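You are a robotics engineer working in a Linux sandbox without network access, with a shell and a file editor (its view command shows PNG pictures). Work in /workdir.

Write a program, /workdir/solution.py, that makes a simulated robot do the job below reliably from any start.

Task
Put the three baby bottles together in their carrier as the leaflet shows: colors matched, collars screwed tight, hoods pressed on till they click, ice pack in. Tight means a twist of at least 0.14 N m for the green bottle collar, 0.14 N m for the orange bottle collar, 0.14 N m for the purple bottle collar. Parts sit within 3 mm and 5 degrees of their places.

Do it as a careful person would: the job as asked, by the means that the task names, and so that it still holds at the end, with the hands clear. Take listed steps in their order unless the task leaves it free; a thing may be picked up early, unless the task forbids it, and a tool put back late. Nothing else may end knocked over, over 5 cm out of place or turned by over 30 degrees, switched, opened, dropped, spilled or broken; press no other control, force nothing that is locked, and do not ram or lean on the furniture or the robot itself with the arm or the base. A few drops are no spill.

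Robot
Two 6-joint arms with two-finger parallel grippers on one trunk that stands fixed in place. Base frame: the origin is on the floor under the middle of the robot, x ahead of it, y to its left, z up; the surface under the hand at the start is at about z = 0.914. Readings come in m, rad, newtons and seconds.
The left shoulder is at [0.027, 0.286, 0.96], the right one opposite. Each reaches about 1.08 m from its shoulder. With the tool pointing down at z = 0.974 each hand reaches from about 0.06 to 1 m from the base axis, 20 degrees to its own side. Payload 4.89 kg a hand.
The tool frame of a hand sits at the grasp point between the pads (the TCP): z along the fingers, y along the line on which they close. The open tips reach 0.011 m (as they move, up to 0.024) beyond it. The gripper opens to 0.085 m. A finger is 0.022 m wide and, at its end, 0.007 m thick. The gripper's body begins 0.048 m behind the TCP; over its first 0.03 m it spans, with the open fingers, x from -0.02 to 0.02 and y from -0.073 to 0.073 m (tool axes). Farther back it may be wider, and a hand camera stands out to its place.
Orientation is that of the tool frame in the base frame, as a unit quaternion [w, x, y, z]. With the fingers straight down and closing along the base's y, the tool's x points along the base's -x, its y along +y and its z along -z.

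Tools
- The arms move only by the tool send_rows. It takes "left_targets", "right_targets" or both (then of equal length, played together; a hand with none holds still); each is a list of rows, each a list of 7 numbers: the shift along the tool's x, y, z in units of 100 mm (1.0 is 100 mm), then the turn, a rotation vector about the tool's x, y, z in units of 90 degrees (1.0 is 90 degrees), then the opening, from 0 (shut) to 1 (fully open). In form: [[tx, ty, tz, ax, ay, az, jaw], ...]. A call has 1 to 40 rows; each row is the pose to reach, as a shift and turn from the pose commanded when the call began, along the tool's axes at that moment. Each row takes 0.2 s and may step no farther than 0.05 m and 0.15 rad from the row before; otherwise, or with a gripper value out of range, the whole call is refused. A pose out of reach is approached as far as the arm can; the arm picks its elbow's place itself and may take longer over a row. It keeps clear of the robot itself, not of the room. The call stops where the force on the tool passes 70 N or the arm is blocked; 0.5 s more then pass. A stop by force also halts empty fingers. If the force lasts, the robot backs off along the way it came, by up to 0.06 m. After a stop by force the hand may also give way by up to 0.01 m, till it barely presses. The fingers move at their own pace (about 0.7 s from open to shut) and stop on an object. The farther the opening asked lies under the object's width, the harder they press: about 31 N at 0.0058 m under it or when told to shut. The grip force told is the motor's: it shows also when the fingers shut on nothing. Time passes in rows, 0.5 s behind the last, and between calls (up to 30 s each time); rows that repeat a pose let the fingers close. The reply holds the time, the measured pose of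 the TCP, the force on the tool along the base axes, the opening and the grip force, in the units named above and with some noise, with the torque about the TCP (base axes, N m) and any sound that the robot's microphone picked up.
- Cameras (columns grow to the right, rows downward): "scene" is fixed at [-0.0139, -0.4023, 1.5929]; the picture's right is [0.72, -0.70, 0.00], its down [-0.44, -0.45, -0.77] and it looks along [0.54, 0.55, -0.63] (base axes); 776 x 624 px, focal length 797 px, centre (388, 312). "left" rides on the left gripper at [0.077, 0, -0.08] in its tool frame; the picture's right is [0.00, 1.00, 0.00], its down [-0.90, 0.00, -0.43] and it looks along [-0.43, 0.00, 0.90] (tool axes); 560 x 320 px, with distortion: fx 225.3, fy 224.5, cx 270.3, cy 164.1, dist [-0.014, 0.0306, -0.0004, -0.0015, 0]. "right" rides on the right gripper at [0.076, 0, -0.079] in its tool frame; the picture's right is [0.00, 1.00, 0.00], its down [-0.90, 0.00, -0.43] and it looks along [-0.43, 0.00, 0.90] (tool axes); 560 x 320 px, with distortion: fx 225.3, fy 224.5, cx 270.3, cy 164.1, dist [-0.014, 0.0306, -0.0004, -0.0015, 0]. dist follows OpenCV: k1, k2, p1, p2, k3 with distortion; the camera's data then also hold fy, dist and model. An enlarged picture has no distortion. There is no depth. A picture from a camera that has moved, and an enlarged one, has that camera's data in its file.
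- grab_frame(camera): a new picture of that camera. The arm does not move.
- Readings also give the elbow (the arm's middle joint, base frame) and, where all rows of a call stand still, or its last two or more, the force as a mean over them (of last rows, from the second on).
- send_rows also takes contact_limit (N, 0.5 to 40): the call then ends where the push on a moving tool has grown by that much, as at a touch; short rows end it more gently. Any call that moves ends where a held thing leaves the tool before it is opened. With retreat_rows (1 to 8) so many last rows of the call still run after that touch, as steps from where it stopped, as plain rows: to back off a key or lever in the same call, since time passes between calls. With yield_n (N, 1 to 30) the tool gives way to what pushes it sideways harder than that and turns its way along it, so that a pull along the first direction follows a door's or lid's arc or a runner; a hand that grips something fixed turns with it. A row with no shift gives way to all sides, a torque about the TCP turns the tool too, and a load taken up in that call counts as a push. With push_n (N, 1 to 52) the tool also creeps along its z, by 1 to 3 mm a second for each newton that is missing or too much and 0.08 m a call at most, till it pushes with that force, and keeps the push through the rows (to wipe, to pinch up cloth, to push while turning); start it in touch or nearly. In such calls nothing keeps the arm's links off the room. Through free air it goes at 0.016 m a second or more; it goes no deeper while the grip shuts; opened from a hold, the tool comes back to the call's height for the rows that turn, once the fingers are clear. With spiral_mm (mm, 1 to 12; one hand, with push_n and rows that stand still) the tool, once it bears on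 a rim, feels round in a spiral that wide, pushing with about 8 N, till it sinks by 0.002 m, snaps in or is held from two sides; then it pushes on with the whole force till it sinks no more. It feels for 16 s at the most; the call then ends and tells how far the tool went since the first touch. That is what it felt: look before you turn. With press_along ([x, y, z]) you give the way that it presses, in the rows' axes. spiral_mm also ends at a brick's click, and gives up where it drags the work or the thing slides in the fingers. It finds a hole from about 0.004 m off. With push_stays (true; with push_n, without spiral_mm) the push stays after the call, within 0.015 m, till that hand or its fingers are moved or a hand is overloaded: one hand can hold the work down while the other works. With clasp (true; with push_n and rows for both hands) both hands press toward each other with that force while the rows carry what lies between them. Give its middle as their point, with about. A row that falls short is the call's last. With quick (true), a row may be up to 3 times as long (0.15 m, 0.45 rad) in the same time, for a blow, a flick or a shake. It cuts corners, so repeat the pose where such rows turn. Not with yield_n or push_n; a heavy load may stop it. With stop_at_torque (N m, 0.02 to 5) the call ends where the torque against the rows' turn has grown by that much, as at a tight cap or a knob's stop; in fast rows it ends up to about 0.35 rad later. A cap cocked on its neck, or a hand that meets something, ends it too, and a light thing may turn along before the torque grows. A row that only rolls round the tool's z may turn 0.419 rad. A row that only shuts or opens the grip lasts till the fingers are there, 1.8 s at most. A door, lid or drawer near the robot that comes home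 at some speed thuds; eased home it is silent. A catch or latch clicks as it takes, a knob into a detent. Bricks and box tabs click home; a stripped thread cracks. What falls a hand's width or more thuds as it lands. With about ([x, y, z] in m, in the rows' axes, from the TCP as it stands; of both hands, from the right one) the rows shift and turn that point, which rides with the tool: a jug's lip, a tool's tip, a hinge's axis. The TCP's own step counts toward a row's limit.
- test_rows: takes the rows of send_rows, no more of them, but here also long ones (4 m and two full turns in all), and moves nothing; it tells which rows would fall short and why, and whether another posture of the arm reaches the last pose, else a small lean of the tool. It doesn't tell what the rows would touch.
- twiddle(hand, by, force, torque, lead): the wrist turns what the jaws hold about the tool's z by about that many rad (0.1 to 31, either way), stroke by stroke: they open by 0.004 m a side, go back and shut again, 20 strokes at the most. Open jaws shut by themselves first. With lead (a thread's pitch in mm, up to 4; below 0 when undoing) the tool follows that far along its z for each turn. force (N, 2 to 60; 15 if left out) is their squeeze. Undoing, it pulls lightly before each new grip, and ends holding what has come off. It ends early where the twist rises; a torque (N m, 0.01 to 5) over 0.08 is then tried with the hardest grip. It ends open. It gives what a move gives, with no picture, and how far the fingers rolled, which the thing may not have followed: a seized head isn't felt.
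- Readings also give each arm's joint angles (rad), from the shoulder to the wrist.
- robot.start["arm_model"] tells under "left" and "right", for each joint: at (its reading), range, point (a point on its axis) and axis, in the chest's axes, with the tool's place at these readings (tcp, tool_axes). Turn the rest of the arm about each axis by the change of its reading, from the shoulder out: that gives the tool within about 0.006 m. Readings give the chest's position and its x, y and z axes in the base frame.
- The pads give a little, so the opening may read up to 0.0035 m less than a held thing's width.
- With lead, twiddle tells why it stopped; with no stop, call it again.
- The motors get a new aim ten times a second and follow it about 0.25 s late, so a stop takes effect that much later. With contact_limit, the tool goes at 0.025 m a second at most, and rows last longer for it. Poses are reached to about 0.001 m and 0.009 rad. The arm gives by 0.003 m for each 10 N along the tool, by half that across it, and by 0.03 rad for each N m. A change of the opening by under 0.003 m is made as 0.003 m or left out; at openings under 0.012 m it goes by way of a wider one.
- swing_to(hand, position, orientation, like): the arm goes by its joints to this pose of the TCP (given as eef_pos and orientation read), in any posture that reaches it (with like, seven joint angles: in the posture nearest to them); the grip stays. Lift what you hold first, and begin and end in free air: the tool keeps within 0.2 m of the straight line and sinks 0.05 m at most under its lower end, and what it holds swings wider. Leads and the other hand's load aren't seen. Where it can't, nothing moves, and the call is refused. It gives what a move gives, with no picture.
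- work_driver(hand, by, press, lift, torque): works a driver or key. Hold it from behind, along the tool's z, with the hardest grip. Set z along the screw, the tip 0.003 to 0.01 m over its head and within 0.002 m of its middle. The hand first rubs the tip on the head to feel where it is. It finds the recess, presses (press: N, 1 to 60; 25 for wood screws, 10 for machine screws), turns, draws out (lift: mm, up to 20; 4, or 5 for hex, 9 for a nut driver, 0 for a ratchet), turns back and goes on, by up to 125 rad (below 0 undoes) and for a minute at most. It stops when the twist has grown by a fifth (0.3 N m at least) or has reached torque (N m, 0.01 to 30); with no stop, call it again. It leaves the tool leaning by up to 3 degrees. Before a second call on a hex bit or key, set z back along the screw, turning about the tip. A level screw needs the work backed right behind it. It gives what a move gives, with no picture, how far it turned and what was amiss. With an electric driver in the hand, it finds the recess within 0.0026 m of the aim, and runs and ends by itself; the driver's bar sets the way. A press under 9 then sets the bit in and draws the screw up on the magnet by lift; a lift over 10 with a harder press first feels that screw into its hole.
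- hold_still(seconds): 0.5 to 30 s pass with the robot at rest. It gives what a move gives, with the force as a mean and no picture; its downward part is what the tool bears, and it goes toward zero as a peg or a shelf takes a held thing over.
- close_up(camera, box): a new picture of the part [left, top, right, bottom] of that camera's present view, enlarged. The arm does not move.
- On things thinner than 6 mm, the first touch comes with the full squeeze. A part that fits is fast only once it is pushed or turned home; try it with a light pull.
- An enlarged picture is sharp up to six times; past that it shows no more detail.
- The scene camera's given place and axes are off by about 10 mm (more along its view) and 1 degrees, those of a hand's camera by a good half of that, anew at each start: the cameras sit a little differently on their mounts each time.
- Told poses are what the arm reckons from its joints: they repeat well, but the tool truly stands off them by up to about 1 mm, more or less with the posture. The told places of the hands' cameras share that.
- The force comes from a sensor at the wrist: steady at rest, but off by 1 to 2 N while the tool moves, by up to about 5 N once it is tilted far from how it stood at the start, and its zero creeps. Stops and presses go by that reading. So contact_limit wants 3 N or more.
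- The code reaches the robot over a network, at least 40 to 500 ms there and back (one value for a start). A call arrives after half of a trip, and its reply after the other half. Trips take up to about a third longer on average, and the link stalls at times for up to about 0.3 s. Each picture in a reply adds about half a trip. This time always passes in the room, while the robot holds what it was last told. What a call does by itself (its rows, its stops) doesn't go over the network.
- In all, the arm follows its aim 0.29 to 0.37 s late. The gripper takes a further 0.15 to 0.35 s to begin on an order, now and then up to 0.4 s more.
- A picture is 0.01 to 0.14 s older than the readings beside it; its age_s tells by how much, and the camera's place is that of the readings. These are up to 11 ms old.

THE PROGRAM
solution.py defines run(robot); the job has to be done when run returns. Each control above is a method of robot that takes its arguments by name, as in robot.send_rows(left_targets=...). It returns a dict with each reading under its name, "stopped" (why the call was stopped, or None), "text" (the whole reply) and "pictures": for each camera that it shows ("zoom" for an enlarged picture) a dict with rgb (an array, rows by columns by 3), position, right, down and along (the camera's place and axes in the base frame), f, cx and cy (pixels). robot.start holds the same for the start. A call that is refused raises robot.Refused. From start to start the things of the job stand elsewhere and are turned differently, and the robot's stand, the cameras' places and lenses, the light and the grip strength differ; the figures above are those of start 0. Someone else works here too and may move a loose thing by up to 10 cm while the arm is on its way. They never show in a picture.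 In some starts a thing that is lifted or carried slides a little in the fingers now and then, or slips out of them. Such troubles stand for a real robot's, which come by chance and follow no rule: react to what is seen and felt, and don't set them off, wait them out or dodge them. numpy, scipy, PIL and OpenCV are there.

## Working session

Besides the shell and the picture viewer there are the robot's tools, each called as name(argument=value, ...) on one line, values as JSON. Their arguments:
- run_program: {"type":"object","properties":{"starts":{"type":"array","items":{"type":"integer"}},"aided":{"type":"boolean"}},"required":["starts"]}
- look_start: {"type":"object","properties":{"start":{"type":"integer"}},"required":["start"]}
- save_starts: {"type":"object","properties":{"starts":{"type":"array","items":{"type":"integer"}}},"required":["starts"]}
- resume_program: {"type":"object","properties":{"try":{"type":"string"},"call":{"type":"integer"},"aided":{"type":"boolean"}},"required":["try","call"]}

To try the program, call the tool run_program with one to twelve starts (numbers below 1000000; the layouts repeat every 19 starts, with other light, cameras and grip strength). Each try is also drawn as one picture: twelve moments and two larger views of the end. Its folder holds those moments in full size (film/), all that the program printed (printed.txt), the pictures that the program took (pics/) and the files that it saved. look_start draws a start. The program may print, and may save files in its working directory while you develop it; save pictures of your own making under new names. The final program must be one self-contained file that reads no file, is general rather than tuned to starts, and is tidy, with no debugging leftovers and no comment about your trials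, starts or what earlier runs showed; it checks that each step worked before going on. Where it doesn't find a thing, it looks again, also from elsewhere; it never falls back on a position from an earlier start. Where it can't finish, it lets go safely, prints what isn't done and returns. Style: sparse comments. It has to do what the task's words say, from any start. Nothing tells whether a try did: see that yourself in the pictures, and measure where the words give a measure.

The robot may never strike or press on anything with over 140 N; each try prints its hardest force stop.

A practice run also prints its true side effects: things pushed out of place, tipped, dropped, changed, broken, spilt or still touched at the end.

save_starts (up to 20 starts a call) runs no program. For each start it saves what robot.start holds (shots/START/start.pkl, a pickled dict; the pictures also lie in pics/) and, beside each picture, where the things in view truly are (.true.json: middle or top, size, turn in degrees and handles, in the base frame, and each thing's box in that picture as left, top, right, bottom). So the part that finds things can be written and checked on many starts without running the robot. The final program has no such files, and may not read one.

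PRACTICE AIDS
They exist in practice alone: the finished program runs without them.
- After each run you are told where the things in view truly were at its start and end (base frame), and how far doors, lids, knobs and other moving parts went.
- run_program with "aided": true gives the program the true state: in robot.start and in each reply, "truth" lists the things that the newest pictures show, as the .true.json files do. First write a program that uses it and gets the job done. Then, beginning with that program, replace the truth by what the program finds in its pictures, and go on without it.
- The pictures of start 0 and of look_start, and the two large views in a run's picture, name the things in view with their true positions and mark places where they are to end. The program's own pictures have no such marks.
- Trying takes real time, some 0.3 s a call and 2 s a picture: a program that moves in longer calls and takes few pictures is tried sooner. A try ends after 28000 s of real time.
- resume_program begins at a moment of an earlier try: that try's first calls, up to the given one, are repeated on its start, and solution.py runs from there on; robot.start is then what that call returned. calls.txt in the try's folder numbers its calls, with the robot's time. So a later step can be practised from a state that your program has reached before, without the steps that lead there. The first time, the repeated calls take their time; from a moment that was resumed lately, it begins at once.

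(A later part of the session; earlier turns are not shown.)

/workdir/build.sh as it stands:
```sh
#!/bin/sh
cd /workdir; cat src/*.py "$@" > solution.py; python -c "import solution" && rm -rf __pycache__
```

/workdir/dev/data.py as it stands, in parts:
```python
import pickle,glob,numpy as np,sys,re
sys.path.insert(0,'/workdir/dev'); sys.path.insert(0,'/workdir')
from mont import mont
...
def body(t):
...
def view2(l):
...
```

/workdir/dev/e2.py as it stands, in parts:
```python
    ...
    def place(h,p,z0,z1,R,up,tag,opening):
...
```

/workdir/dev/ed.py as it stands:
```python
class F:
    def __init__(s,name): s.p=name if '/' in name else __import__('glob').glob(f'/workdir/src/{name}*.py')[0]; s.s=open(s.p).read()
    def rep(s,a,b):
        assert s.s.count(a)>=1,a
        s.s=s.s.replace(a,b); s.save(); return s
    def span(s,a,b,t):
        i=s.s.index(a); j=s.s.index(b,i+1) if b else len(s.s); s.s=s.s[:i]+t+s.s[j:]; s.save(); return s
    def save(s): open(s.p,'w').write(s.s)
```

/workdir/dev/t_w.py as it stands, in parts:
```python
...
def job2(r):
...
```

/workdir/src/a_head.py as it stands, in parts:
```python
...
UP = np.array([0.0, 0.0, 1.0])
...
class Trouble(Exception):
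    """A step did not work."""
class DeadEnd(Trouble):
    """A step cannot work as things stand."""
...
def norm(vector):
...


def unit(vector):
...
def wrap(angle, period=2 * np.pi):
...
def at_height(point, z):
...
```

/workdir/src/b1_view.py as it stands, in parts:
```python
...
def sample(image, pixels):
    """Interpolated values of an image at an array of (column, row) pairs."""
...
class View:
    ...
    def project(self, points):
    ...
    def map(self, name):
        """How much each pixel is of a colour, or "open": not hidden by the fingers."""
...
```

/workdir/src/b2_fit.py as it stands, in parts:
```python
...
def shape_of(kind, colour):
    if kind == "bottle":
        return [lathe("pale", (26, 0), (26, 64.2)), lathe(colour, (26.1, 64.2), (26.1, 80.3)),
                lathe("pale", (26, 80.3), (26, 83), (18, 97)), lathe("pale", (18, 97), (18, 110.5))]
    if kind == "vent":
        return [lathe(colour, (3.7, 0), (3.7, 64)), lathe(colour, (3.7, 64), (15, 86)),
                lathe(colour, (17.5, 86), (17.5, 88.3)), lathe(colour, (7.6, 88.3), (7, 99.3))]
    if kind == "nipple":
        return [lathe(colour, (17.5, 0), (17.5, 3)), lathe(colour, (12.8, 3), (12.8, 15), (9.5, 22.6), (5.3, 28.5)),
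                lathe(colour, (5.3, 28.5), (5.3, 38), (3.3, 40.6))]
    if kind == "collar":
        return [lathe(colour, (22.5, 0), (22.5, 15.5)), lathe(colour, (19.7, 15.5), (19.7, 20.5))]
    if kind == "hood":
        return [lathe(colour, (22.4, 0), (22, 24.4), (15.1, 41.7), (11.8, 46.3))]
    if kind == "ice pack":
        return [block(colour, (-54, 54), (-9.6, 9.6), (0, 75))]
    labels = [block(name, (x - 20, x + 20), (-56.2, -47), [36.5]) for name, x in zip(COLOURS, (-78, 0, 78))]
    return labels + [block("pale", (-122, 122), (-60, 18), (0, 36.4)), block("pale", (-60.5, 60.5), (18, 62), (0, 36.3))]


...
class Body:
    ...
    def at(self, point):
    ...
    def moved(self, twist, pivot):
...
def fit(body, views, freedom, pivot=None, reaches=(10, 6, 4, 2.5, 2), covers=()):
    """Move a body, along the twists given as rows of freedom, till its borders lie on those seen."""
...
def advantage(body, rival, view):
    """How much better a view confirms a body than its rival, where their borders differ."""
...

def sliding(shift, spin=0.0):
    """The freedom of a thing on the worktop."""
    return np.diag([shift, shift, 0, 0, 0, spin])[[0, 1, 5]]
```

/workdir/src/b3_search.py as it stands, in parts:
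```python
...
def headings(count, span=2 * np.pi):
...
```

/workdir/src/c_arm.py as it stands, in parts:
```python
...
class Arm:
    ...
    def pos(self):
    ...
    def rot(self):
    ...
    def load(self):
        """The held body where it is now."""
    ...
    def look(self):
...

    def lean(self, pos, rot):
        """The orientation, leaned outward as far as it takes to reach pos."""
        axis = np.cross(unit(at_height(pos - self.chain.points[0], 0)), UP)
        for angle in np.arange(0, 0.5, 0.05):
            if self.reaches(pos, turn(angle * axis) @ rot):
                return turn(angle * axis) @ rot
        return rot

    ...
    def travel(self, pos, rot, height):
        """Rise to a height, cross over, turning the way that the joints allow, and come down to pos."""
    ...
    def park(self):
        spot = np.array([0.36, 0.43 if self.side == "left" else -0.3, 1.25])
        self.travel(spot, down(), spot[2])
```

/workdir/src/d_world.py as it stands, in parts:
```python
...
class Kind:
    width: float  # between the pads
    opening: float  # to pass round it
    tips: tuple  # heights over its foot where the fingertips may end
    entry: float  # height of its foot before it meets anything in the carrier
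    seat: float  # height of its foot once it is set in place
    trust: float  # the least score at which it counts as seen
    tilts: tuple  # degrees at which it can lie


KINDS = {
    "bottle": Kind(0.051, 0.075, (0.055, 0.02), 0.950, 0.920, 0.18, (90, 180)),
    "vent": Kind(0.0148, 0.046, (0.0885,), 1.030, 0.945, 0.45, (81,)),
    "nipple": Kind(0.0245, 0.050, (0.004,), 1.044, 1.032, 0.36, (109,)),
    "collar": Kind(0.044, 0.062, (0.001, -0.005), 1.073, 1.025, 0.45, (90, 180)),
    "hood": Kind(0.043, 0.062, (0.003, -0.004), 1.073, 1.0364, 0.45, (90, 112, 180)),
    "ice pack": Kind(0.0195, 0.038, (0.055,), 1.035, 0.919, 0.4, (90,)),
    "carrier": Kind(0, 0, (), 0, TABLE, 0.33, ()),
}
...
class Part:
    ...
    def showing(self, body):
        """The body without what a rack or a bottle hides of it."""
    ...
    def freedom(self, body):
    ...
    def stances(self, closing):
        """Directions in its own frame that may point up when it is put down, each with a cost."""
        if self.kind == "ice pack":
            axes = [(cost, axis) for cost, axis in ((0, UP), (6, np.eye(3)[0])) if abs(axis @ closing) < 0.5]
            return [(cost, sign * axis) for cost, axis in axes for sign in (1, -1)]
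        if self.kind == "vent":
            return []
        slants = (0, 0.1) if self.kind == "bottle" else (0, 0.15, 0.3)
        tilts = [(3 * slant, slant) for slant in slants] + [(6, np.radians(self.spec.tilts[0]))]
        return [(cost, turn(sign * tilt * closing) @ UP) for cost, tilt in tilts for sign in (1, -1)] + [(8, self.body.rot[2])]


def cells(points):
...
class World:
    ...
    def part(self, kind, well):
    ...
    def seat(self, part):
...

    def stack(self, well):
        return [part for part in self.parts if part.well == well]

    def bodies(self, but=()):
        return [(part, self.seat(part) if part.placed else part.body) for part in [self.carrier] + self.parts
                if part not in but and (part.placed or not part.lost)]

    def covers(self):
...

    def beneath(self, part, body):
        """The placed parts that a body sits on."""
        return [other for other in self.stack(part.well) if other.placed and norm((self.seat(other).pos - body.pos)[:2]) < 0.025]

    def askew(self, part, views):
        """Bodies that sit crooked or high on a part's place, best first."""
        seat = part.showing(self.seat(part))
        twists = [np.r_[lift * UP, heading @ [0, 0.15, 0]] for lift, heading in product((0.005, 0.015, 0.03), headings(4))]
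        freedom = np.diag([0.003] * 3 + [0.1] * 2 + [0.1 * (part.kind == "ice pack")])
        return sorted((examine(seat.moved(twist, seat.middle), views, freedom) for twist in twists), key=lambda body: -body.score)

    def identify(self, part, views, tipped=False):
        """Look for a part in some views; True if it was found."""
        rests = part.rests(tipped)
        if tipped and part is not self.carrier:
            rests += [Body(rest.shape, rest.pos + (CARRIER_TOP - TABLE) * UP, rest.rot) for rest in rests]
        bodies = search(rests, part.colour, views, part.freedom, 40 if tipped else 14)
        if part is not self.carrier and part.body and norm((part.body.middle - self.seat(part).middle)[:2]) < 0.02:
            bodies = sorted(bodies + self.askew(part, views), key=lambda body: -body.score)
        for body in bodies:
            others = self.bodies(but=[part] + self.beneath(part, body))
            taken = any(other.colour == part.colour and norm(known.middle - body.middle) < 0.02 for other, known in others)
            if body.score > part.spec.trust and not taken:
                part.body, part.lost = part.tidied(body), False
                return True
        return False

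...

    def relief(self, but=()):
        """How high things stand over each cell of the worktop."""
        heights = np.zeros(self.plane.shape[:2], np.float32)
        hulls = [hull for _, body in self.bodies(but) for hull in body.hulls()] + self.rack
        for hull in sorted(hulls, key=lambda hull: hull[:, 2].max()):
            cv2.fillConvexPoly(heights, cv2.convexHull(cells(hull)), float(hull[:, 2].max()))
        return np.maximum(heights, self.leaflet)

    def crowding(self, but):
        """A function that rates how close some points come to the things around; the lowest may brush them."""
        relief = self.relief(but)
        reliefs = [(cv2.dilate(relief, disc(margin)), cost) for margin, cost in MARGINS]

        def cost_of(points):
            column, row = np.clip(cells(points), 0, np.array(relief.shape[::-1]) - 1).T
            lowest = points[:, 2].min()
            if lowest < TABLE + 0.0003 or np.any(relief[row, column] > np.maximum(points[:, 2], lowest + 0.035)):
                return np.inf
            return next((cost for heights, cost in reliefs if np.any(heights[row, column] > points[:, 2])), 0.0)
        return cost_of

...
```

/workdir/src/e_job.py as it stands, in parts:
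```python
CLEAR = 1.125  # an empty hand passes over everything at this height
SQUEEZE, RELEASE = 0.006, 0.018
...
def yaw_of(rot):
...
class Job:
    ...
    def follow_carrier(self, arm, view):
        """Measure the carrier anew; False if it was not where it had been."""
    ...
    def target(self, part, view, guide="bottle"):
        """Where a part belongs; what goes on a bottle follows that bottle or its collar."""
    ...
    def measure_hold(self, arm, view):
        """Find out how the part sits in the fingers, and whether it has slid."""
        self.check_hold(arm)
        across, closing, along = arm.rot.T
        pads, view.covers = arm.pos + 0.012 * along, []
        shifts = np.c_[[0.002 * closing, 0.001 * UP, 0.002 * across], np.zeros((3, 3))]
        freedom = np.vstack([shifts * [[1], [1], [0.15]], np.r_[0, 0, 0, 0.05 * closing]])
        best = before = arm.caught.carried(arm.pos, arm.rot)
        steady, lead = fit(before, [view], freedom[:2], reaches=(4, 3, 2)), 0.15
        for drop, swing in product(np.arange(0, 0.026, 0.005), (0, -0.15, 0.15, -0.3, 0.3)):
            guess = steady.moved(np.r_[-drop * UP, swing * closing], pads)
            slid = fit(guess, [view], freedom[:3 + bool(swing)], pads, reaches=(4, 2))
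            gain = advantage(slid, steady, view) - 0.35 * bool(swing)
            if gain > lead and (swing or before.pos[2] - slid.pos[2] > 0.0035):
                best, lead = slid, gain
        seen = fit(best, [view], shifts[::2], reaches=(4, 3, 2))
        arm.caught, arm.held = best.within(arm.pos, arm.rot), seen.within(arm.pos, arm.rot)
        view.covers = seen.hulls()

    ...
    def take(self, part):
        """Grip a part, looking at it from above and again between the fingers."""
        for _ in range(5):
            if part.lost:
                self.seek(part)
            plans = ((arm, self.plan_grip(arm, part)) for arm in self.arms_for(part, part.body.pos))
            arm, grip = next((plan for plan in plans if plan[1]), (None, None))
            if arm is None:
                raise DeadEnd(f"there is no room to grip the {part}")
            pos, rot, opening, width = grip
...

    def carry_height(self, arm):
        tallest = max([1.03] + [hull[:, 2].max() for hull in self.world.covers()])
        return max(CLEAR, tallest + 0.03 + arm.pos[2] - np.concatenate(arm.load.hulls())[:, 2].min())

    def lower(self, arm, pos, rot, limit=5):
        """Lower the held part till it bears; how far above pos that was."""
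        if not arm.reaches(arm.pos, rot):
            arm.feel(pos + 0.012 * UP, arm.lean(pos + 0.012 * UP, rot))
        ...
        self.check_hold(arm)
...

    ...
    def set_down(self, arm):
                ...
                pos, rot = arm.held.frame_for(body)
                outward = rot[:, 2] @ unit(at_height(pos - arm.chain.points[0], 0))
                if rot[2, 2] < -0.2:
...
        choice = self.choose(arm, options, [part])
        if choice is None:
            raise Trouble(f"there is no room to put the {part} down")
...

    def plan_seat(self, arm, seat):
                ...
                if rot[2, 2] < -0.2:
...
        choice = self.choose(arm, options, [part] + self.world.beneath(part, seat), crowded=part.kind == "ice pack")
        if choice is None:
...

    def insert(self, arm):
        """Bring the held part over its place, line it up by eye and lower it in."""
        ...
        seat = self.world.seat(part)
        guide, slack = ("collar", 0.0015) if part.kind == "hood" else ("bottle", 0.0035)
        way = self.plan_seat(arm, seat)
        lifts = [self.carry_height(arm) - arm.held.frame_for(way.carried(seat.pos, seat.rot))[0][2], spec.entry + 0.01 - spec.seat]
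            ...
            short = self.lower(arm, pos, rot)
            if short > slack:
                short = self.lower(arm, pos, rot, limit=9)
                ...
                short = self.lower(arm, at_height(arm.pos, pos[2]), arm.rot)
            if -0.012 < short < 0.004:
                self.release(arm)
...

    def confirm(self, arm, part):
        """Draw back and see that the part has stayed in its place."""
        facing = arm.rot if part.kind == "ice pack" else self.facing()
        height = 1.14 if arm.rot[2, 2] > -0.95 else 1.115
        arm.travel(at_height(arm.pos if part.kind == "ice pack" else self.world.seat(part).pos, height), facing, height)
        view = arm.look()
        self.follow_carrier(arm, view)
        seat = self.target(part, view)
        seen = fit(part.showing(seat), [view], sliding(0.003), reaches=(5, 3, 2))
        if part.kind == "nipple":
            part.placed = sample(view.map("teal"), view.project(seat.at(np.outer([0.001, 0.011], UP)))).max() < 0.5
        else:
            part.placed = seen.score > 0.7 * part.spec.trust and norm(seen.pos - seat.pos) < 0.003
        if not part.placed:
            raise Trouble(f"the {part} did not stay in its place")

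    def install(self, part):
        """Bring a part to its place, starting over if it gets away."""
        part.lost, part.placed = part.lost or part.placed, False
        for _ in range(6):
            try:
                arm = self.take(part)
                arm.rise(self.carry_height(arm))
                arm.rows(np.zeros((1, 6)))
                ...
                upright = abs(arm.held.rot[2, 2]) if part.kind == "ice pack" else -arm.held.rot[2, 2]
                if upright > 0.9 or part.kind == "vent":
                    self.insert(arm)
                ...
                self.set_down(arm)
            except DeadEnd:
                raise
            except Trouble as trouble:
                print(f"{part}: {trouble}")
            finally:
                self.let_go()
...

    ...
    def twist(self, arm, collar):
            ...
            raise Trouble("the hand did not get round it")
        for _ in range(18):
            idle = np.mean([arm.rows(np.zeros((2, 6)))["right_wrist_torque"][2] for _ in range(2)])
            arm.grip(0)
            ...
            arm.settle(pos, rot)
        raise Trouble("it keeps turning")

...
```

View /tmp/a.png

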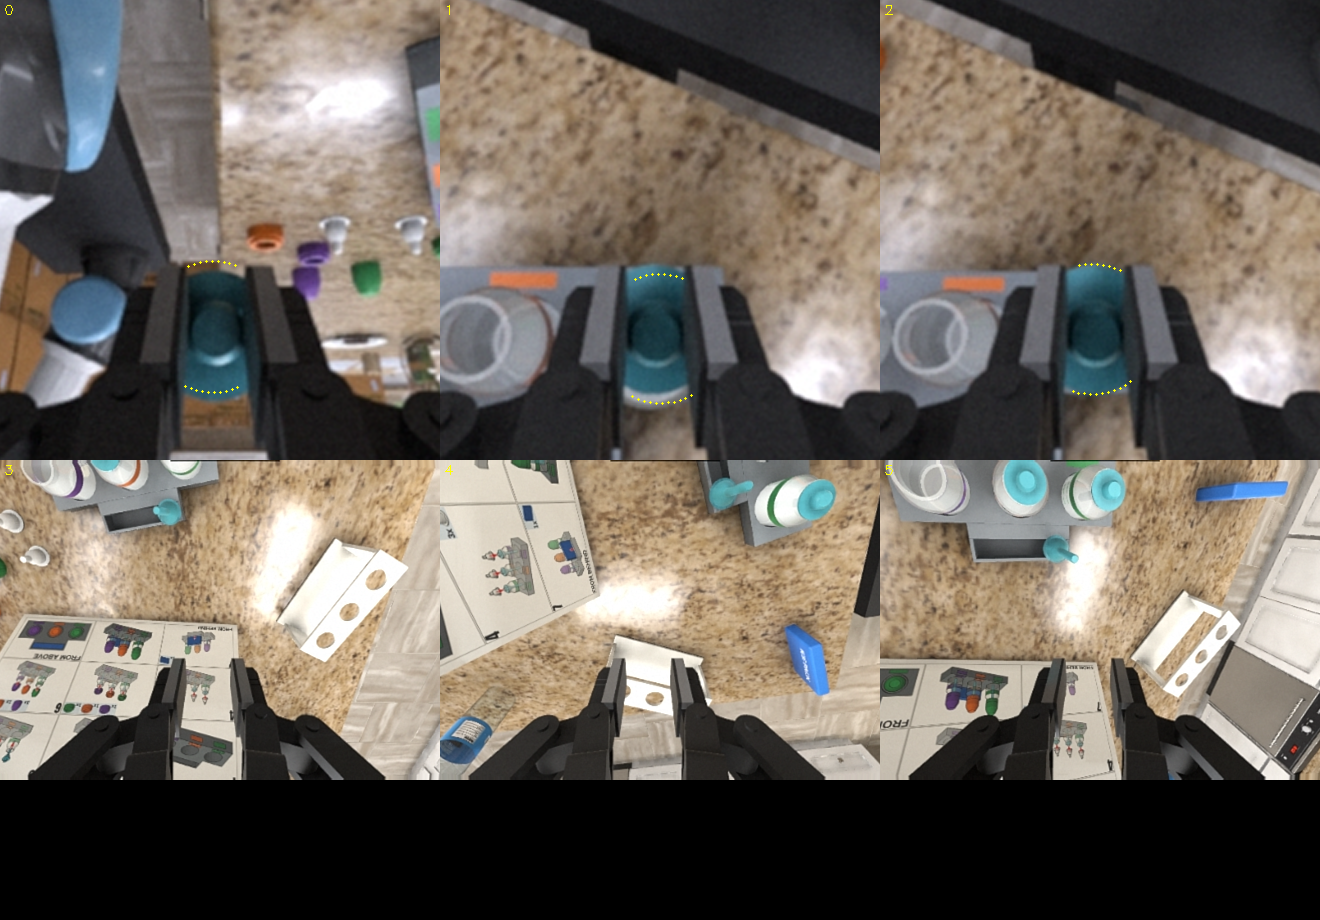

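```bash
cd /workdir && cat > /tmp/e.py <<'EOF'
import sys; sys.path.insert(0,'/workdir/dev')
from ed import F
F('b2').rep("(-54, 54), (-9.6, 9.6)","(-53, 53), (-9.6, 9.6)")
F('c_').rep("spot = np.array([0.36, 0.43 if self.side == \"left\" else -0.3, 1.25])","spot = np.array([0.3, 0.55 if self.side == \"left\" else -0.38, 1.25])")
d=F('d_')
d.rep("    trust: float  #","    slack: float  # how far above that it may seem to come to rest\n    trust: float  #")
for a,b in (("0.920, 0.18","0.920, 0.008, 0.18"),("0.945, 0.45","0.945, 0.003, 0.45"),("1.032, 0.36","1.032, 0.003, 0.36"),("1.025, 0.45","1.025, 0.003, 0.45"),("1.0364, 0.45","1.0364, 0.0015, 0.45"),("0.919, 0.4,","0.919, 0.008, 0.4,"),("TABLE, 0.33","TABLE, 0, 0.33")): d.rep(a,b)
d.rep('''        if self.kind == "vent":
            return []
''','''        lying = [(8, self.body.rot[2])] * bool(self.body.tilt > 1)
        if self.kind == "vent":
            return lying
''')
d.rep(" + [(8, self.body.rot[2])]\n"," + lying\n")
d.span("    def beneath(self","    def askew",'''    def beneath(self, part, body):
        """The carrier and the placed parts under a body, if that is over the part's place."""
        if part is self.carrier or self.carrier.lost or norm((self.seat(part).middle - body.middle)[:2]) > 0.025:
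            return []
        return [self.carrier] + [other for other in self.parts if other.placed and other.well == part.well]

    def clashes(self, part, body):
        """Whether a body would stand where another thing does."""
        others = self.bodies(but=[part] + self.beneath(part, body))
        heights = self.heights([hull for _, other in others for hull in other.hulls()])
        return sample(heights, cells(body.middle)) > np.concatenate(body.hulls())[:, 2].min() + 0.008

''')
d.span("    def stack(self","    def bodies","")
d.rep('''        if part is not self.carrier and part.body and norm((part.body.middle - self.seat(part).middle)[:2]) < 0.02:
''','''        if part.body and self.beneath(part, part.body):
''')
d.rep('''            others = self.bodies(but=[part] + self.beneath(part, body))
            taken = any(other.colour == part.colour and norm(known.middle - body.middle) < 0.02 for other, known in others)
            if body.score > part.spec.trust and not taken:
''','''            if body.score > part.spec.trust and (part is self.carrier or not self.clashes(part, body)):
''')
d.span("    def relief(self","    def crowding",'''    def heights(self, hulls):
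        heights = np.zeros_like(self.leaflet)
        for hull in sorted(hulls, key=lambda hull: hull[:, 2].max()):
            cv2.fillConvexPoly(heights, cv2.convexHull(cells(hull)), float(hull[:, 2].max()))
        return heights

    def relief(self, but=()):
        """How high things stand over each cell of the worktop."""
        hulls = [hull for _, body in self.bodies(but) for hull in body.hulls()]
        return np.maximum(self.heights(hulls + self.rack), self.leaflet)

''')
e=F('e_')
e.rep('''        steady, lead = fit(before, [view], freedom[:2], reaches=(4, 3, 2)), 0.15
''','''        steady = fit(before, [view], freedom[:2], reaches=(4, 3, 2))
        lead = 0.4 if arm.part.kind == "ice pack" else 0.15
''')
e.rep("before.pos[2] - slid.pos[2] > 0.0035)","before.pos[2] - slid.pos[2] > arm.part.spec.slack + 0.0015)")
e.span("    def carry_height","    def lower",'''    def carry_height(self, arm):
        """A height at which the held part passes over everything, even if it is turned upright."""
        tallest = max([1.03] + [hull[:, 2].max() for hull in self.world.covers()])
        offsets = arm.pos - np.concatenate(arm.load.hulls())
        return max(CLEAR, tallest + 0.03 + (offsets[:, 2] if arm.load.tilt < 0.2 else norm(offsets)).max())

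''')
e.rep('''        guide, slack = ("collar", 0.0015) if part.kind == "hood" else ("bottle", 0.0035)
''','''        guide = "collar" if part.kind == "hood" else "bottle"
''')
e.rep("short > slack","short > spec.slack").rep("if -0.012 < short < 0.004:","if -0.012 < short < spec.slack + 0.0025:")
e.rep('''                    options.append((0.5 * abs(wrap(yaw_of(rot) - yaw_of(self.facing()))), pos, rot, arm.opening + RELEASE, body))
''','''                    cost = 0.5 * abs(wrap(yaw_of(rot) - yaw_of(self.facing()))) - 1.5 * arm.outward(pos, rot)
                    options.append((cost, pos, rot, arm.opening + RELEASE, body))
''')
e.rep('''                outward = rot[:, 2] @ unit(at_height(pos - arm.chain.points[0], 0))
                if rot[2, 2] < -0.2:
                    options.append((cost + 0.1 * rank + 0.15 * abs(yaw_of(rot)) - outward, pos, rot, opening, body))
''','''                if rot[2, 2] < -0.2:
                    effort = 0.1 * rank + 0.4 * abs(yaw_of(rot)) * (rot[2, 2] < -0.9) - arm.outward(pos, rot)
                    options.append((cost + effort, pos, rot, opening, body))
''')
F('c_').rep('''    def lean(self, pos, rot):''','''    def outward(self, pos, rot):
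        """How much the fingers point away from the shoulder."""
        return rot[:, 2] @ unit(at_height(pos - self.chain.points[0], 0))

    def lean(self, pos, rot):''')
e.rep('''                if upright > 0.9 or part.kind == "vent":''','''                if upright > (0.5 if part.kind == "vent" else 0.9):''')
e.span("    def confirm(self","    def install",'''    def confirm(self, arm, part):
        """Draw back and see that the part has stayed in its place."""
        spot, facing = (arm.pos, arm.rot) if part.kind == "ice pack" else (self.world.seat(part).pos, self.facing())
        height = 1.115 if arm.rot[2, 2] < -0.95 else 1.14
        arm.travel(at_height(spot, height), facing, height)
        view = arm.look()
        self.follow_carrier(arm, view)
        part.placed = self.seated(part, self.target(part, view), view)
        if not part.placed:
            raise Trouble(f"the {part} did not stay in its place")

    def seated(self, part, seat, view):
        if part.kind == "nipple":  # it is hard to see on the bottle, but it hides the vent
            return sample(view.map("teal"), view.project(seat.at(np.outer([0.001, 0.011], UP)))).max() < 0.5
        seen = fit(part.showing(seat), [view], sliding(0.003), reaches=(5, 3, 2))
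        if part.kind == "ice pack":  # either end, or both, may be caught on the rim
            for lift, tilt in ((0.015, 0.3), (0.015, -0.3), (0.031, 0)):
                guess = seat.moved(np.r_[lift * UP, tilt * seat.rot[:, 1]], seat.middle)
                if advantage(fit(guess, [view], loose(0.003, 0.05), guess.middle, (5, 3, 2)), seen, view) > 0.3:
                    return False
        return seen.score > 0.6 * part.spec.trust and norm(seen.pos - seat.pos) < 0.0035

''')
F('b2').rep('''def sliding(''','''def loose(shift, tilt, spin=0.0):
    return np.diag([shift] * 3 + [tilt] * 2 + [spin])


def sliding(''')
d.rep('''np.diag([0.003] * 3 + [0.1] * 2 + [0.1 * (part.kind == "ice pack")])''','''loose(0.003, 0.1, 0.1 * (part.kind == "ice pack"))''')
d.rep("product((0.005, 0.015, 0.03), headings(4))]","product((0.005, 0.015, 0.03), headings(4))]")
e.rep("        for _ in range(18):\n","        for _ in range(9):\n")
e.rep('''raise Trouble("it keeps turning")''','''raise DeadEnd("it keeps turning")''')
e.rep('''                return
            except Trouble as trouble:
                print(f"{collar}: {trouble}")''','''                return
            except DeadEnd:
                raise
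            except Trouble as trouble:
                print(f"{collar}: {trouble}")''')
e.rep("        for _ in range(6):\n            try:\n                arm = self.take","        for _ in range(5):\n            try:\n                arm = self.take")
EOF
python /tmp/e.py; ./build.sh dev/wrap.py; cd dev; python fake.py 3; cat > /tmp/t.py <<'EOF'
import sys; sys.path.insert(0,'/workdir/dev')
from t_w import *
for d in sorted(glob.glob('/workdir/runs/01[789]*')):
    J,L=job2(d.split('/')[-1]); W=J.world; print(sum(p.lost for p in W.parts),end=' ')
for r,n in (('017_start42',584),('017_start45',554)):
    J,L=job2(r); W=J.world
    for p in W.parts[:14]: p.placed=True
    P=W.part('hood','purple'); P.body=W.seat(P); P.lost=True
    print(W.identify(P,[view2(l) for l in L if l['n']>n][:5],True),np.degrees(P.body.tilt),P.body.score)
J,L=job2('019_start56'); W=J.world; P=W.parts[-1]; P.body=W.seat(P); v=view2(L[-1]); print(J.seated(P,W.seat(P),v))
EOF
python /tmp/t.py
```

```text
013_start3 1 bl-0/0 bl-0/-45 bl-0/-45 vl-0/0 vl-0/0 vl-0/0 nl-0/0 nr-0/0 nr-30/-0 cl-0/0 cr-0/0 cr30/0 hl-0/0 hr-0/0 hr-0/0 il59/-90
014_start0 1 bl-0/-0 bl-0/-45 bl-0/45 vl-0/-0 vl-0/-0 vl-0/-0 nr-0/-0 nr-0/-0 nr-0/-0 cr-0/-0 cr-0/-0 cr-0/-0 hr-0/-0 hr-0/-45 hr-0/-0 il88/-90
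014_start1 1 bl-0/0 bl-0/-45 bl-0/-45 vl-0/0 vl-0/0 vl-0/0 nr-0/0 nr-0/0 nr-0/0 cr-0/0 cr-0/0 cr-0/0 hr-0/0 hr-0/0 hr-0/0 il87/-90
0 0 0 0 0 0 0 0 0 0 0 0 0 0 0 0 0 0 0 0 0 0 True 26.679001221457558 0.6596401
True 10.653865141223049 0.659338
False
```

run_program(starts=[61,62,63,64,65,66,67,68,69,70], aided=true)

```text
start 61: the program ran to its end; ended at 1427 s after 735 calls; force stops 0; side effects: none; picture: runs/020_start61/film.png
truly, at the start (base frame, m): bottle carrier middle [0.523, 0.18, 0.932], turned -83.0 degrees; green travel bottle middle [0.547, 0.383, 0.969], turned -110.0 degrees; vent tube middle [0.493, 0.495, 0.977], turned -56.0 degrees; bottle nipple middle [0.439, -0.037, 0.934], turned -68.0 degrees; orange travel bottle middle [0.725, 0.369, 0.969], turned -90.0 degrees; vent tube middle [0.539, 0.526, 0.977], turned -56.0 degrees; bottle nipple middle [0.513, 0.01, 0.934], turned -93.0 degrees; purple travel bottle middle [0.393, 0.305, 0.969], turned -103.0 degrees; vent tube middle [0.584, 0.557, 0.977], turned -56.0 degrees; bottle nipple middle [0.626, -0.021, 0.934], turned -93.0 degrees; ice pack middle [0.375, 0.548, 0.951], turned -87.0 degrees; green bottle collar middle [0.673, -0.089, 0.924], turned -90.0 degrees; green bottle hood middle [0.512, -0.197, 0.937], turned -107.0 degrees; orange bottle collar middle [0.348, -0.016, 0.924], turned -65.0 degrees; orange bottle hood middle [0.696, -0.194, 0.937], turned -121.0 degrees; purple bottle collar middle [0.582, -0.081, 0.924], turned -81.0 degrees
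truly, at the end (base frame, m): bottle carrier middle [0.523, 0.18, 0.932], turned -83.0 degrees; green travel bottle middle [0.498, 0.256, 0.975], turned -113.0 degrees; vent tube middle [0.515, 0.102, 0.994], turned -61.0 degrees; orange travel bottle middle [0.507, 0.178, 0.975], turned -154.0 degrees; vent tube middle [0.507, 0.179, 0.994], turned -74.0 degrees; purple travel bottle middle [0.515, 0.102, 0.975], turned -64.0 degrees; vent tube middle [0.498, 0.256, 0.994], turned -56.0 degrees; ice pack middle [0.568, 0.186, 0.957], turned 97.0 degrees; green bottle collar middle [0.498, 0.256, 1.03], turned -81.0 degrees; green bottle hood middle [0.498, 0.256, 1.058], turned -100.0 degrees; orange bottle collar middle [0.507, 0.178, 1.03], turned -22.0 degrees; orange bottle hood middle [0.507, 0.178, 1.058], turned -114.0 degrees; purple bottle collar middle [0.515, 0.102, 1.03], turned -77.0 degrees; purple bottle hood middle [0.515, 0.102, 1.058], turned -72.0 degrees; vent drying stand middle [0.539, 0.526, 0.963], turned -56.0 degrees
real 1945 cpu 27 sim 1427.2 calls 735

start 62: the program ran to its end; ended at 1191 s after 698 calls; force stops 0; side effects: none; picture: runs/020_start62/film.png
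truly, at the start (base frame, m): bottle carrier middle [0.529, 0.182, 0.932], turned -73.0 degrees; green travel bottle middle [0.513, 0.374, 0.969], turned -80.0 degrees; vent tube middle [0.534, 0.49, 0.977], turned -56.0 degrees; bottle nipple middle [0.461, 0.002, 0.934], turned -87.0 degrees; orange travel bottle middle [0.666, 0.319, 0.969], turned -88.0 degrees; vent tube middle [0.579, 0.52, 0.977], turned -56.0 degrees; bottle nipple middle [0.523, -0.007, 0.934], turned -106.0 degrees; purple travel bottle middle [0.391, 0.394, 0.969], turned -127.0 degrees; vent tube middle [0.625, 0.551, 0.977], turned -56.0 degrees; bottle nipple middle [0.666, -0.002, 0.934], turned -115.0 degrees; ice pack middle [0.399, 0.565, 0.951], turned -74.0 degrees; green bottle collar middle [0.623, -0.088, 0.924], turned -87.0 degrees; green bottle hood middle [0.523, -0.177, 0.937], turned -111.0 degrees; orange bottle collar middle [0.358, -0.007, 0.924], turned -104.0 degrees; orange bottle hood middle [0.662, -0.189, 0.937], turned -95.0 degrees; purple bottle collar middle [0.543, -0.099, 0.924], turned -69.0 degrees
truly, at the end (base frame, m): bottle carrier middle [0.53, 0.182, 0.932], turned -73.0 degrees; green travel bottle middle [0.491, 0.251, 0.975], turned -68.0 degrees; vent tube middle [0.536, 0.1, 0.994], turned -49.0 degrees; orange travel bottle middle [0.515, 0.176, 0.975], turned -37.0 degrees; vent tube middle [0.515, 0.176, 0.994], turned -51.0 degrees; purple travel bottle middle [0.535, 0.101, 0.975], turned -78.0 degrees; vent tube middle [0.491, 0.251, 0.994], turned -44.0 degrees; ice pack middle [0.573, 0.193, 0.957], turned 107.0 degrees; green bottle collar middle [0.491, 0.251, 1.03], turned -67.0 degrees; green bottle hood middle [0.491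, 0.251, 1.058], turned -93.0 degrees; orange bottle collar middle [0.515, 0.176, 1.03], turned -59.0 degrees; orange bottle hood middle [0.515, 0.176, 1.058], turned -78.0 degrees; purple bottle collar middle [0.535, 0.101, 1.03], turned -88.0 degrees; purple bottle hood middle [0.535, 0.101, 1.058], turned -94.0 degrees; vent drying stand middle [0.579, 0.52, 0.963], turned -56.0 degrees
real 1859 cpu 25 sim 1190.9 calls 698

start 63: the program ran to its end; ended at 990 s after 615 calls; force stops 0; side effects: none; picture: runs/020_start63/film.png
truly, at the start (base frame, m): bottle carrier middle [0.584, 0.177, 0.932], turned -76.0 degrees; green travel bottle middle [0.546, 0.423, 0.969], turned -75.0 degrees; vent tube middle [0.559, 0.516, 0.977], turned -89.0 degrees; bottle nipple middle [0.473, -0.036, 0.934], turned -84.0 degrees; orange travel bottle middle [0.647, 0.382, 0.969], turned -108.0 degrees; vent tube middle [0.614, 0.517, 0.977], turned -89.0 degrees; bottle nipple middle [0.532, -0.004, 0.934], turned -98.0 degrees; purple travel bottle middle [0.44, 0.356, 0.969], turned -114.0 degrees; vent tube middle [0.669, 0.518, 0.977], turned -89.0 degrees; bottle nipple middle [0.626, -0.006, 0.934], turned -86.0 degrees; ice pack middle [0.363, 0.394, 0.951], turned -93.0 degrees; green bottle collar middle [0.601, -0.074, 0.924], turned -69.0 degrees; green bottle hood middle [0.515, -0.157, 0.937], turned -95.0 degrees; orange bottle collar middle [0.376, -0.047, 0.924], turned -80.0 degrees; orange bottle hood middle [0.682, -0.116, 0.937], turned -125.0 degrees; purple bottle collar middle [0.444, -0.096, 0.924], turned -87.0 degrees
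truly, at the end (base frame, m): bottle carrier middle [0.583, 0.177, 0.932], turned -76.0 degrees; green travel bottle middle [0.548, 0.248, 0.975], turned -70.0 degrees; vent tube middle [0.585, 0.097, 0.994], turned -88.0 degrees; orange travel bottle middle [0.566, 0.173, 0.975], turned -61.0 degrees; vent tube middle [0.566, 0.173, 0.994], turned -89.0 degrees; purple travel bottle middle [0.585, 0.097, 0.975], turned -67.0 degrees; vent tube middle [0.548, 0.247, 0.994], turned -82.0 degrees; ice pack middle [0.628, 0.189, 0.957], turned 104.0 degrees; green bottle collar middle [0.548, 0.248, 1.03], turned -58.0 degrees; green bottle hood middle [0.548, 0.248, 1.058], turned -83.0 degrees; orange bottle collar middle [0.566, 0.173, 1.03], turned -69.0 degrees; orange bottle hood middle [0.566, 0.173, 1.058], turned -111.0 degrees; purple bottle collar middle [0.585, 0.097, 1.03], turned -76.0 degrees; purple bottle hood middle [0.585, 0.097, 1.058], turned -102.0 degrees; vent drying stand middle [0.614, 0.516, 0.963], turned -89.0 degrees
real 1534 cpu 23 sim 990.4 calls 615

start 64: the program ran to its end; ended at 994 s after 609 calls; force stops 0; side effects: none; picture: runs/020_start64/film.png
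truly, at the start (base frame, m): bottle carrier middle [0.57, 0.163, 0.932], turned -96.0 degrees; green travel bottle middle [0.533, 0.364, 0.969], turned -95.0 degrees; vent tube middle [0.524, 0.494, 0.977], turned -58.0 degrees; bottle nipple middle [0.412, 0.003, 0.934], turned -108.0 degrees; orange travel bottle middle [0.627, 0.381, 0.969], turned -83.0 degrees; vent tube middle [0.571, 0.523, 0.977], turned -58.0 degrees; bottle nipple middle [0.529, -0.007, 0.934], turned -105.0 degrees; purple travel bottle middle [0.418, 0.285, 0.969], turned -66.0 degrees; vent tube middle [0.617, 0.553, 0.977], turned -58.0 degrees; bottle nipple middle [0.546, -0.071, 0.934], turned -100.0 degrees; ice pack middle [0.376, 0.529, 0.951], turned -69.0 degrees; green bottle collar middle [0.605, -0.102, 0.924], turned -89.0 degrees; green bottle hood middle [0.535, -0.161, 0.937], turned -69.0 degrees; orange bottle collar middle [0.339, -0.051, 0.924], turned -80.0 degrees; orange bottle hood middle [0.645, -0.194, 0.937], turned -95.0 degrees; purple bottle collar middle [0.455, -0.082, 0.924], turned -106.0 degrees
truly, at the end (base frame, m): bottle carrier middle [0.57, 0.163, 0.932], turned -96.0 degrees; green travel bottle middle [0.56, 0.243, 0.975], turned -115.0 degrees; vent tube middle [0.546, 0.089, 0.994], turned -65.0 degrees; orange travel bottle middle [0.553, 0.165, 0.975], turned -150.0 degrees; vent tube middle [0.552, 0.165, 0.994], turned -76.0 degrees; purple travel bottle middle [0.546, 0.088, 0.975], turned -32.0 degrees; vent tube middle [0.559, 0.243, 0.994], turned -75.0 degrees; ice pack middle [0.615, 0.159, 0.957], turned 84.0 degrees; green bottle collar middle [0.56, 0.243, 1.03], turned -106.0 degrees; green bottle hood middle [0.56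, 0.243, 1.058], turned -75.0 degrees; orange bottle collar middle [0.553, 0.165, 1.03], turned -65.0 degrees; orange bottle hood middle [0.553, 0.165, 1.058], turned -100.0 degrees; purple bottle collar middle [0.546, 0.088, 1.03], turned -107.0 degrees; purple bottle hood middle [0.546, 0.088, 1.058], turned -104.0 degrees; vent drying stand middle [0.571, 0.523, 0.963], turned -58.0 degrees
real 1502 cpu 23 sim 994.3 calls 609

start 65: the program ran to its end; ended at 1002 s after 617 calls; force stops 0; side effects: none; picture: runs/020_start65/film.png
truly, at the start (base frame, m): bottle carrier middle [0.501, 0.156, 0.932], turned -77.0 degrees; green travel bottle middle [0.556, 0.395, 0.969], turned -108.0 degrees; vent tube middle [0.494, 0.54, 0.977], turned -85.0 degrees; bottle nipple middle [0.346, 0.058, 0.934], turned -71.0 degrees; orange travel bottle middle [0.639, 0.325, 0.969], turned -80.0 degrees; vent tube middle [0.548, 0.544, 0.977], turned -85.0 degrees; bottle nipple middle [0.529, -0.019, 0.934], turned -104.0 degrees; purple travel bottle middle [0.391, 0.393, 0.969], turned -68.0 degrees; vent tube middle [0.603, 0.549, 0.977], turned -85.0 degrees; bottle nipple middle [0.597, -0.02, 0.934], turned -100.0 degrees; ice pack middle [0.413, 0.518, 0.951], turned -75.0 degrees; green bottle collar middle [0.638, -0.091, 0.924], turned -60.0 degrees; green bottle hood middle [0.543, -0.198, 0.937], turned -110.0 degrees; orange bottle collar middle [0.449, -0.124, 0.924], turned -116.0 degrees; orange bottle hood middle [0.628, -0.195, 0.937], turned -70.0 degrees; purple bottle collar middle [0.529, -0.118, 0.924], turned -76.0 degrees
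truly, at the end (base frame, m): bottle carrier middle [0.501, 0.156, 0.932], turned -77.0 degrees; green travel bottle middle [0.466, 0.228, 0.975], turned -106.0 degrees; vent tube middle [0.502, 0.077, 0.994], turned -82.0 degrees; orange travel bottle middle [0.483, 0.152, 0.975], turned -125.0 degrees; vent tube middle [0.484, 0.152, 0.994], turned -89.0 degrees; purple travel bottle middle [0.502, 0.077, 0.975], turned -109.0 degrees; ice pack middle [0.545, 0.165, 0.957], turned 103.0 degrees; green bottle collar middle [0.466, 0.228, 1.03], turned -51.0 degrees; green bottle hood middle [0.466, 0.228, 1.058], turned -96.0 degrees; orange bottle collar middle [0.483, 0.152, 1.03], turned -108.0 degrees; orange bottle hood middle [0.483, 0.152, 1.058], turned -103.0 degrees; purple bottle collar middle [0.502, 0.077, 1.03], turned -33.0 degrees; purple bottle hood middle [0.502, 0.077, 1.058], turned -148.0 degrees; vent drying stand middle [0.548, 0.544, 0.963], turned -85.0 degrees
real 1431 cpu 24 sim 1002.0 calls 617

start 66: the program ran to its end; ended at 1278 s after 753 calls; force stops 0; side effects: none; picture: runs/020_start66/film.png
truly, at the start (base frame, m): bottle carrier middle [0.536, 0.18, 0.932], turned -111.0 degrees; green travel bottle middle [0.516, 0.411, 0.969], turned -89.0 degrees; vent tube middle [0.623, 0.545, 0.977], turned -121.0 degrees; bottle nipple middle [0.342, 0.101, 0.934], turned -105.0 degrees; orange travel bottle middle [0.586, 0.378, 0.969], turned -95.0 degrees; vent tube middle [0.67, 0.517, 0.977], turned -121.0 degrees; bottle nipple middle [0.448, -0.043, 0.934], turned -102.0 degrees; purple travel bottle middle [0.372, 0.252, 0.969], turned -54.0 degrees; vent tube middle [0.718, 0.488,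 0.977], turned -121.0 degrees; bottle nipple middle [0.578, -0.013, 0.934], turned -75.0 degrees; ice pack middle [0.517, 0.531, 0.951], turned -89.0 degrees; green bottle collar middle [0.629, -0.084, 0.924], turned -102.0 degrees; green bottle hood middle [0.528, -0.161, 0.937], turned -91.0 degrees; orange bottle collar middle [0.377, -0.018, 0.924], turned -107.0 degrees; orange bottle hood middle [0.638, -0.2, 0.937], turned -96.0 degrees; purple bottle collar middle [0.511, -0.09, 0.924], turned -75.0 degrees
truly, at the end (base frame, m): bottle carrier middle [0.536, 0.18, 0.932], turned -111.0 degrees; green travel bottle middle [0.549, 0.257, 0.975], turned -117.0 degrees; vent tube middle [0.549, 0.257, 0.994], turned -148.0 degrees; orange travel bottle middle [0.521, 0.185, 0.975], turned -84.0 degrees; vent tube middle [0.52, 0.185, 0.994], turned -157.0 degrees; purple travel bottle middle [0.492, 0.113, 0.975], turned -44.0 degrees; vent tube middle [0.492, 0.113, 0.994], turned -158.0 degrees; ice pack middle [0.578, 0.164, 0.957], turned 70.0 degrees; green bottle collar middle [0.549, 0.257, 1.03], turned -120.0 degrees; green bottle hood middle [0.549, 0.257, 1.058], turned -98.0 degrees; orange bottle collar middle [0.521, 0.185, 1.03], turned -128.0 degrees; orange bottle hood middle [0.521, 0.185, 1.058], turned -117.0 degrees; purple bottle collar middle [0.492, 0.113, 1.03], turned -58.0 degrees; purple bottle hood middle [0.492, 0.113, 1.058], turned -87.0 degrees
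green hood: stopped in row 6 (left hand): the held thing left the tool; the commanded pose is now the measured one
real 1785 cpu 30 sim 1278.3 calls 753

start 67: the program ran to its end; ended at 1071 s after 648 calls; force stops 0; side effects: none; picture: runs/020_start67/film.png
truly, at the start (base frame, m): bottle carrier middle [0.509, 0.168, 0.932], turned -107.0 degrees; green travel bottle middle [0.526, 0.378, 0.969], turned -86.0 degrees; vent tube middle [0.575, 0.499, 0.977], turned -81.0 degrees; bottle nipple middle [0.455, -0.004, 0.934], turned -98.0 degrees; orange travel bottle middle [0.647, 0.396, 0.969], turned -55.0 degrees; vent tube middle [0.63, 0.507, 0.977], turned -81.0 degrees; bottle nipple middle [0.549, -0.002, 0.934], turned -97.0 degrees; purple travel bottle middle [0.375, 0.387, 0.969], turned -81.0 degrees; vent tube middle [0.684, 0.515, 0.977], turned -81.0 degrees; bottle nipple middle [0.637, -0.019, 0.934], turned -80.0 degrees; ice pack middle [0.465, 0.537, 0.951], turned -79.0 degrees; green bottle collar middle [0.617, -0.092, 0.924], turned -69.0 degrees; green bottle hood middle [0.535, -0.193, 0.937], turned -104.0 degrees; orange bottle collar middle [0.382, -0.011, 0.924], turned -93.0 degrees; orange bottle hood middle [0.714, -0.177, 0.937], turned -96.0 degrees; purple bottle collar middle [0.483, -0.08, 0.924], turned -62.0 degrees
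truly, at the end (base frame, m): bottle carrier middle [0.512, 0.171, 0.932], turned -106.0 degrees; green travel bottle middle [0.518, 0.251, 0.975], turned -115.0 degrees; vent tube middle [0.495, 0.178, 0.994], turned -110.0 degrees; orange travel bottle middle [0.495, 0.178, 0.975], turned -35.0 degrees; vent tube middle [0.473, 0.101, 0.994], turned -110.0 degrees; purple travel bottle middle [0.473, 0.101, 0.975], turned -152.0 degrees; vent tube middle [0.518, 0.251, 0.994], turned -111.0 degrees; ice pack middle [0.556, 0.158, 0.957], turned 73.0 degrees; green bottle collar middle [0.518, 0.251, 1.03], turned -89.0 degrees; green bottle hood middle [0.518, 0.251, 1.058], turned -122.0 degrees; orange bottle collar middle [0.495, 0.178, 1.03], turned -121.0 degrees; orange bottle hood middle [0.495, 0.178, 1.058], turned -113.0 degrees; purple bottle collar middle [0.473, 0.101, 1.03], turned -78.0 degrees; purple bottle hood middle [0.473, 0.101, 1.058], turned -122.0 degrees; vent drying stand middle [0.63, 0.507, 0.963], turned -82.0 degrees
real 1673 cpu 24 sim 1071.0 calls 648

start 68: the program ran to its end; ended at 1139 s after 615 calls; force stops 0; side effects: none; picture: runs/020_start68/film.png
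truly, at the start (base frame, m): bottle carrier middle [0.488, 0.202, 0.932], turned -94.0 degrees; green travel bottle middle [0.647, 0.297, 0.969], turned -109.0 degrees; vent tube middle [0.49, 0.495, 0.977], turned -78.0 degrees; bottle nipple middle [0.397, 0.006, 0.934], turned -98.0 degrees; orange travel bottle middle [0.624, 0.374, 0.969], turned -89.0 degrees; vent tube middle [0.543, 0.506, 0.977], turned -78.0 degrees; bottle nipple middle [0.534, 0.001, 0.934], turned -126.0 degrees; purple travel bottle middle [0.4, 0.422, 0.969], turned -100.0 degrees; vent tube middle [0.597, 0.517, 0.977], turned -78.0 degrees; bottle nipple middle [0.636, 0.002, 0.934], turned -111.0 degrees; ice pack middle [0.405, 0.56, 0.951], turned -83.0 degrees; green bottle collar middle [0.636, -0.113, 0.924], turned -69.0 degrees; green bottle hood middle [0.545, -0.224, 0.937], turned -93.0 degrees; orange bottle collar middle [0.435, -0.092, 0.924], turned -97.0 degrees; orange bottle hood middle [0.649, -0.205, 0.937], turned -126.0 degrees; purple bottle collar middle [0.531, -0.119, 0.924], turned -77.0 degrees
truly, at the end (base frame, m): bottle carrier middle [0.488, 0.203, 0.932], turned -94.0 degrees; green travel bottle middle [0.477, 0.283, 0.975], turned -91.0 degrees; vent tube middle [0.465, 0.127, 0.994], turned -88.0 degrees; orange travel bottle middle [0.47, 0.205, 0.975], turned -50.0 degrees; vent tube middle [0.471, 0.206, 0.994], turned -71.0 degrees; purple travel bottle middle [0.465, 0.128, 0.975], turned -157.0 degrees; vent tube middle [0.477, 0.283, 0.994], turned -88.0 degrees; ice pack middle [0.533, 0.201, 0.957], turned 86.0 degrees; green bottle collar middle [0.477, 0.283, 1.03], turned -75.0 degrees; green bottle hood middle [0.477,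 0.283, 1.058], turned -98.0 degrees; orange bottle collar middle [0.47, 0.205, 1.03], turned -110.0 degrees; orange bottle hood middle [0.47, 0.205, 1.058], turned -131.0 degrees; purple bottle collar middle [0.465, 0.128, 1.03], turned -79.0 degrees; purple bottle hood middle [0.465, 0.128, 1.058], turned -117.0 degrees; vent drying stand middle [0.543, 0.506, 0.963], turned -78.0 degrees
real 1647 cpu 22 sim 1139.1 calls 615

start 69: the program ran to its end; ended at 1169 s after 696 calls; force stops 0; side effects: none; picture: runs/020_start69/film.png
truly, at the start (base frame, m): bottle carrier middle [0.567, 0.202, 0.932], turned -80.0 degrees; green travel bottle middle [0.537, 0.398, 0.969], turned -90.0 degrees; vent tube middle [0.509, 0.486, 0.977], turned -92.0 degrees; bottle nipple middle [0.406, -0.005, 0.934], turned -54.0 degrees; orange travel bottle middle [0.698, 0.385, 0.969], turned -102.0 degrees; vent tube middle [0.564, 0.484, 0.977], turned -92.0 degrees; bottle nipple middle [0.542, -0.001, 0.934], turned -88.0 degrees; purple travel bottle middle [0.43, 0.313, 0.969], turned -105.0 degrees; vent tube middle [0.619, 0.482, 0.977], turned -92.0 degrees; bottle nipple middle [0.597, 0.008, 0.934], turned -85.0 degrees; ice pack middle [0.405, 0.544, 0.951], turned -78.0 degrees; green bottle collar middle [0.627, -0.118, 0.924], turned -102.0 degrees; green bottle hood middle [0.538, -0.179, 0.937], turned -113.0 degrees; orange bottle collar middle [0.34, -0.054, 0.924], turned -100.0 degrees; orange bottle hood middle [0.65, -0.206, 0.937], turned -83.0 degrees; purple bottle collar middle [0.556, -0.081, 0.924], turned -87.0 degrees
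truly, at the end (base frame, m): bottle carrier middle [0.568, 0.202, 0.932], turned -80.0 degrees; green travel bottle middle [0.537, 0.275, 0.975], turned -32.0 degrees; vent tube middle [0.537, 0.275, 0.994], turned -103.0 degrees; orange travel bottle middle [0.55, 0.197, 0.975], turned -146.0 degrees; vent tube middle [0.564, 0.121, 0.994], turned -94.0 degrees; purple travel bottle middle [0.564, 0.121, 0.975], turned -152.0 degrees; vent tube middle [0.551, 0.197, 0.994], turned -89.0 degrees; ice pack middle [0.611, 0.21, 0.957], turned 100.0 degrees; green bottle collar middle [0.537, 0.275, 1.03], turned -97.0 degrees; green bottle hood middle [0.537, 0.275, 1.058], turned -103.0 degrees; orange bottle collar middle [0.55, 0.197, 1.03], turned -90.0 degrees; orange bottle hood middle [0.55, 0.197, 1.058], turned -73.0 degrees; purple bottle collar middle [0.564, 0.121, 1.03], turned -78.0 degrees; purple bottle hood middle [0.564, 0.121, 1.058], turned -101.0 degrees; vent drying stand middle [0.564, 0.484, 0.963], turned -92.0 degrees
real 1777 cpu 25 sim 1169.1 calls 696

start 70: the program ran to its end; ended at 1147 s after 714 calls; force stops 0; side effects: none; picture: runs/020_start70/film.png
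truly, at the start (base frame, m): bottle carrier middle [0.56, 0.173, 0.932], turned -105.0 degrees; green travel bottle middle [0.418, 0.312, 0.969], turned -90.0 degrees; vent tube middle [0.504, 0.491, 0.977], turned -84.0 degrees; bottle nipple middle [0.428, -0.022, 0.934], turned -78.0 degrees; orange travel bottle middle [0.601, 0.384, 0.969], turned -79.0 degrees; vent tube middle [0.558, 0.497, 0.977], turned -84.0 degrees; bottle nipple middle [0.543, -0.059, 0.934], turned -99.0 degrees; purple travel bottle middle [0.477, 0.39, 0.969], turned -114.0 degrees; vent tube middle [0.613, 0.502, 0.977], turned -84.0 degrees; bottle nipple middle [0.568, -0.002, 0.934], turned -80.0 degrees; ice pack middle [0.364, 0.517, 0.951], turned -98.0 degrees; green bottle collar middle [0.697, -0.014, 0.924], turned -118.0 degrees; green bottle hood middle [0.521, -0.208, 0.937], turned -111.0 degrees; orange bottle collar middle [0.34, 0.025, 0.924], turned -101.0 degrees; orange bottle hood middle [0.714, -0.171, 0.937], turned -69.0 degrees; purple bottle collar middle [0.476, -0.09, 0.924], turned -124.0 degrees
truly, at the end (base frame, m): bottle carrier middle [0.559, 0.171, 0.932], turned -104.0 degrees; green travel bottle middle [0.562, 0.25, 0.975], turned -104.0 degrees; vent tube middle [0.524, 0.098, 0.994], turned -109.0 degrees; bottle nipple middle [0.428, -0.022, 0.934], turned -78.0 degrees; orange travel bottle middle [0.542, 0.174, 0.975], turned -155.0 degrees; vent tube middle [0.542, 0.174, 0.994], turned -113.0 degrees; purple travel bottle middle [0.524, 0.099, 0.975], turned 176.0 degrees; vent tube middle [0.561, 0.25, 0.994], turned -98.0 degrees; ice pack middle [0.603, 0.159, 0.957], turned 75.0 degrees; green bottle collar middle [0.697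, -0.014, 0.924], turned -118.0 degrees; green bottle hood middle [0.521, -0.208, 0.937], turned -111.0 degrees; orange bottle collar middle [0.542, 0.174, 1.03], turned -127.0 degrees; orange bottle hood middle [0.542, 0.174, 1.058], turned -85.0 degrees; purple bottle collar middle [0.524, 0.099, 1.03], turned -140.0 degrees; purple bottle hood middle [0.524, 0.099, 1.058], turned -98.0 degrees; vent drying stand middle [0.558, 0.497, 0.963], turned -84.0 degrees
Not done: green nipple (the green nipple could not be gripped)
Not done: green collar (not reached)
Not done: green hood (not reached)
real 1436 cpu 38 sim 1146.8 calls 714
```

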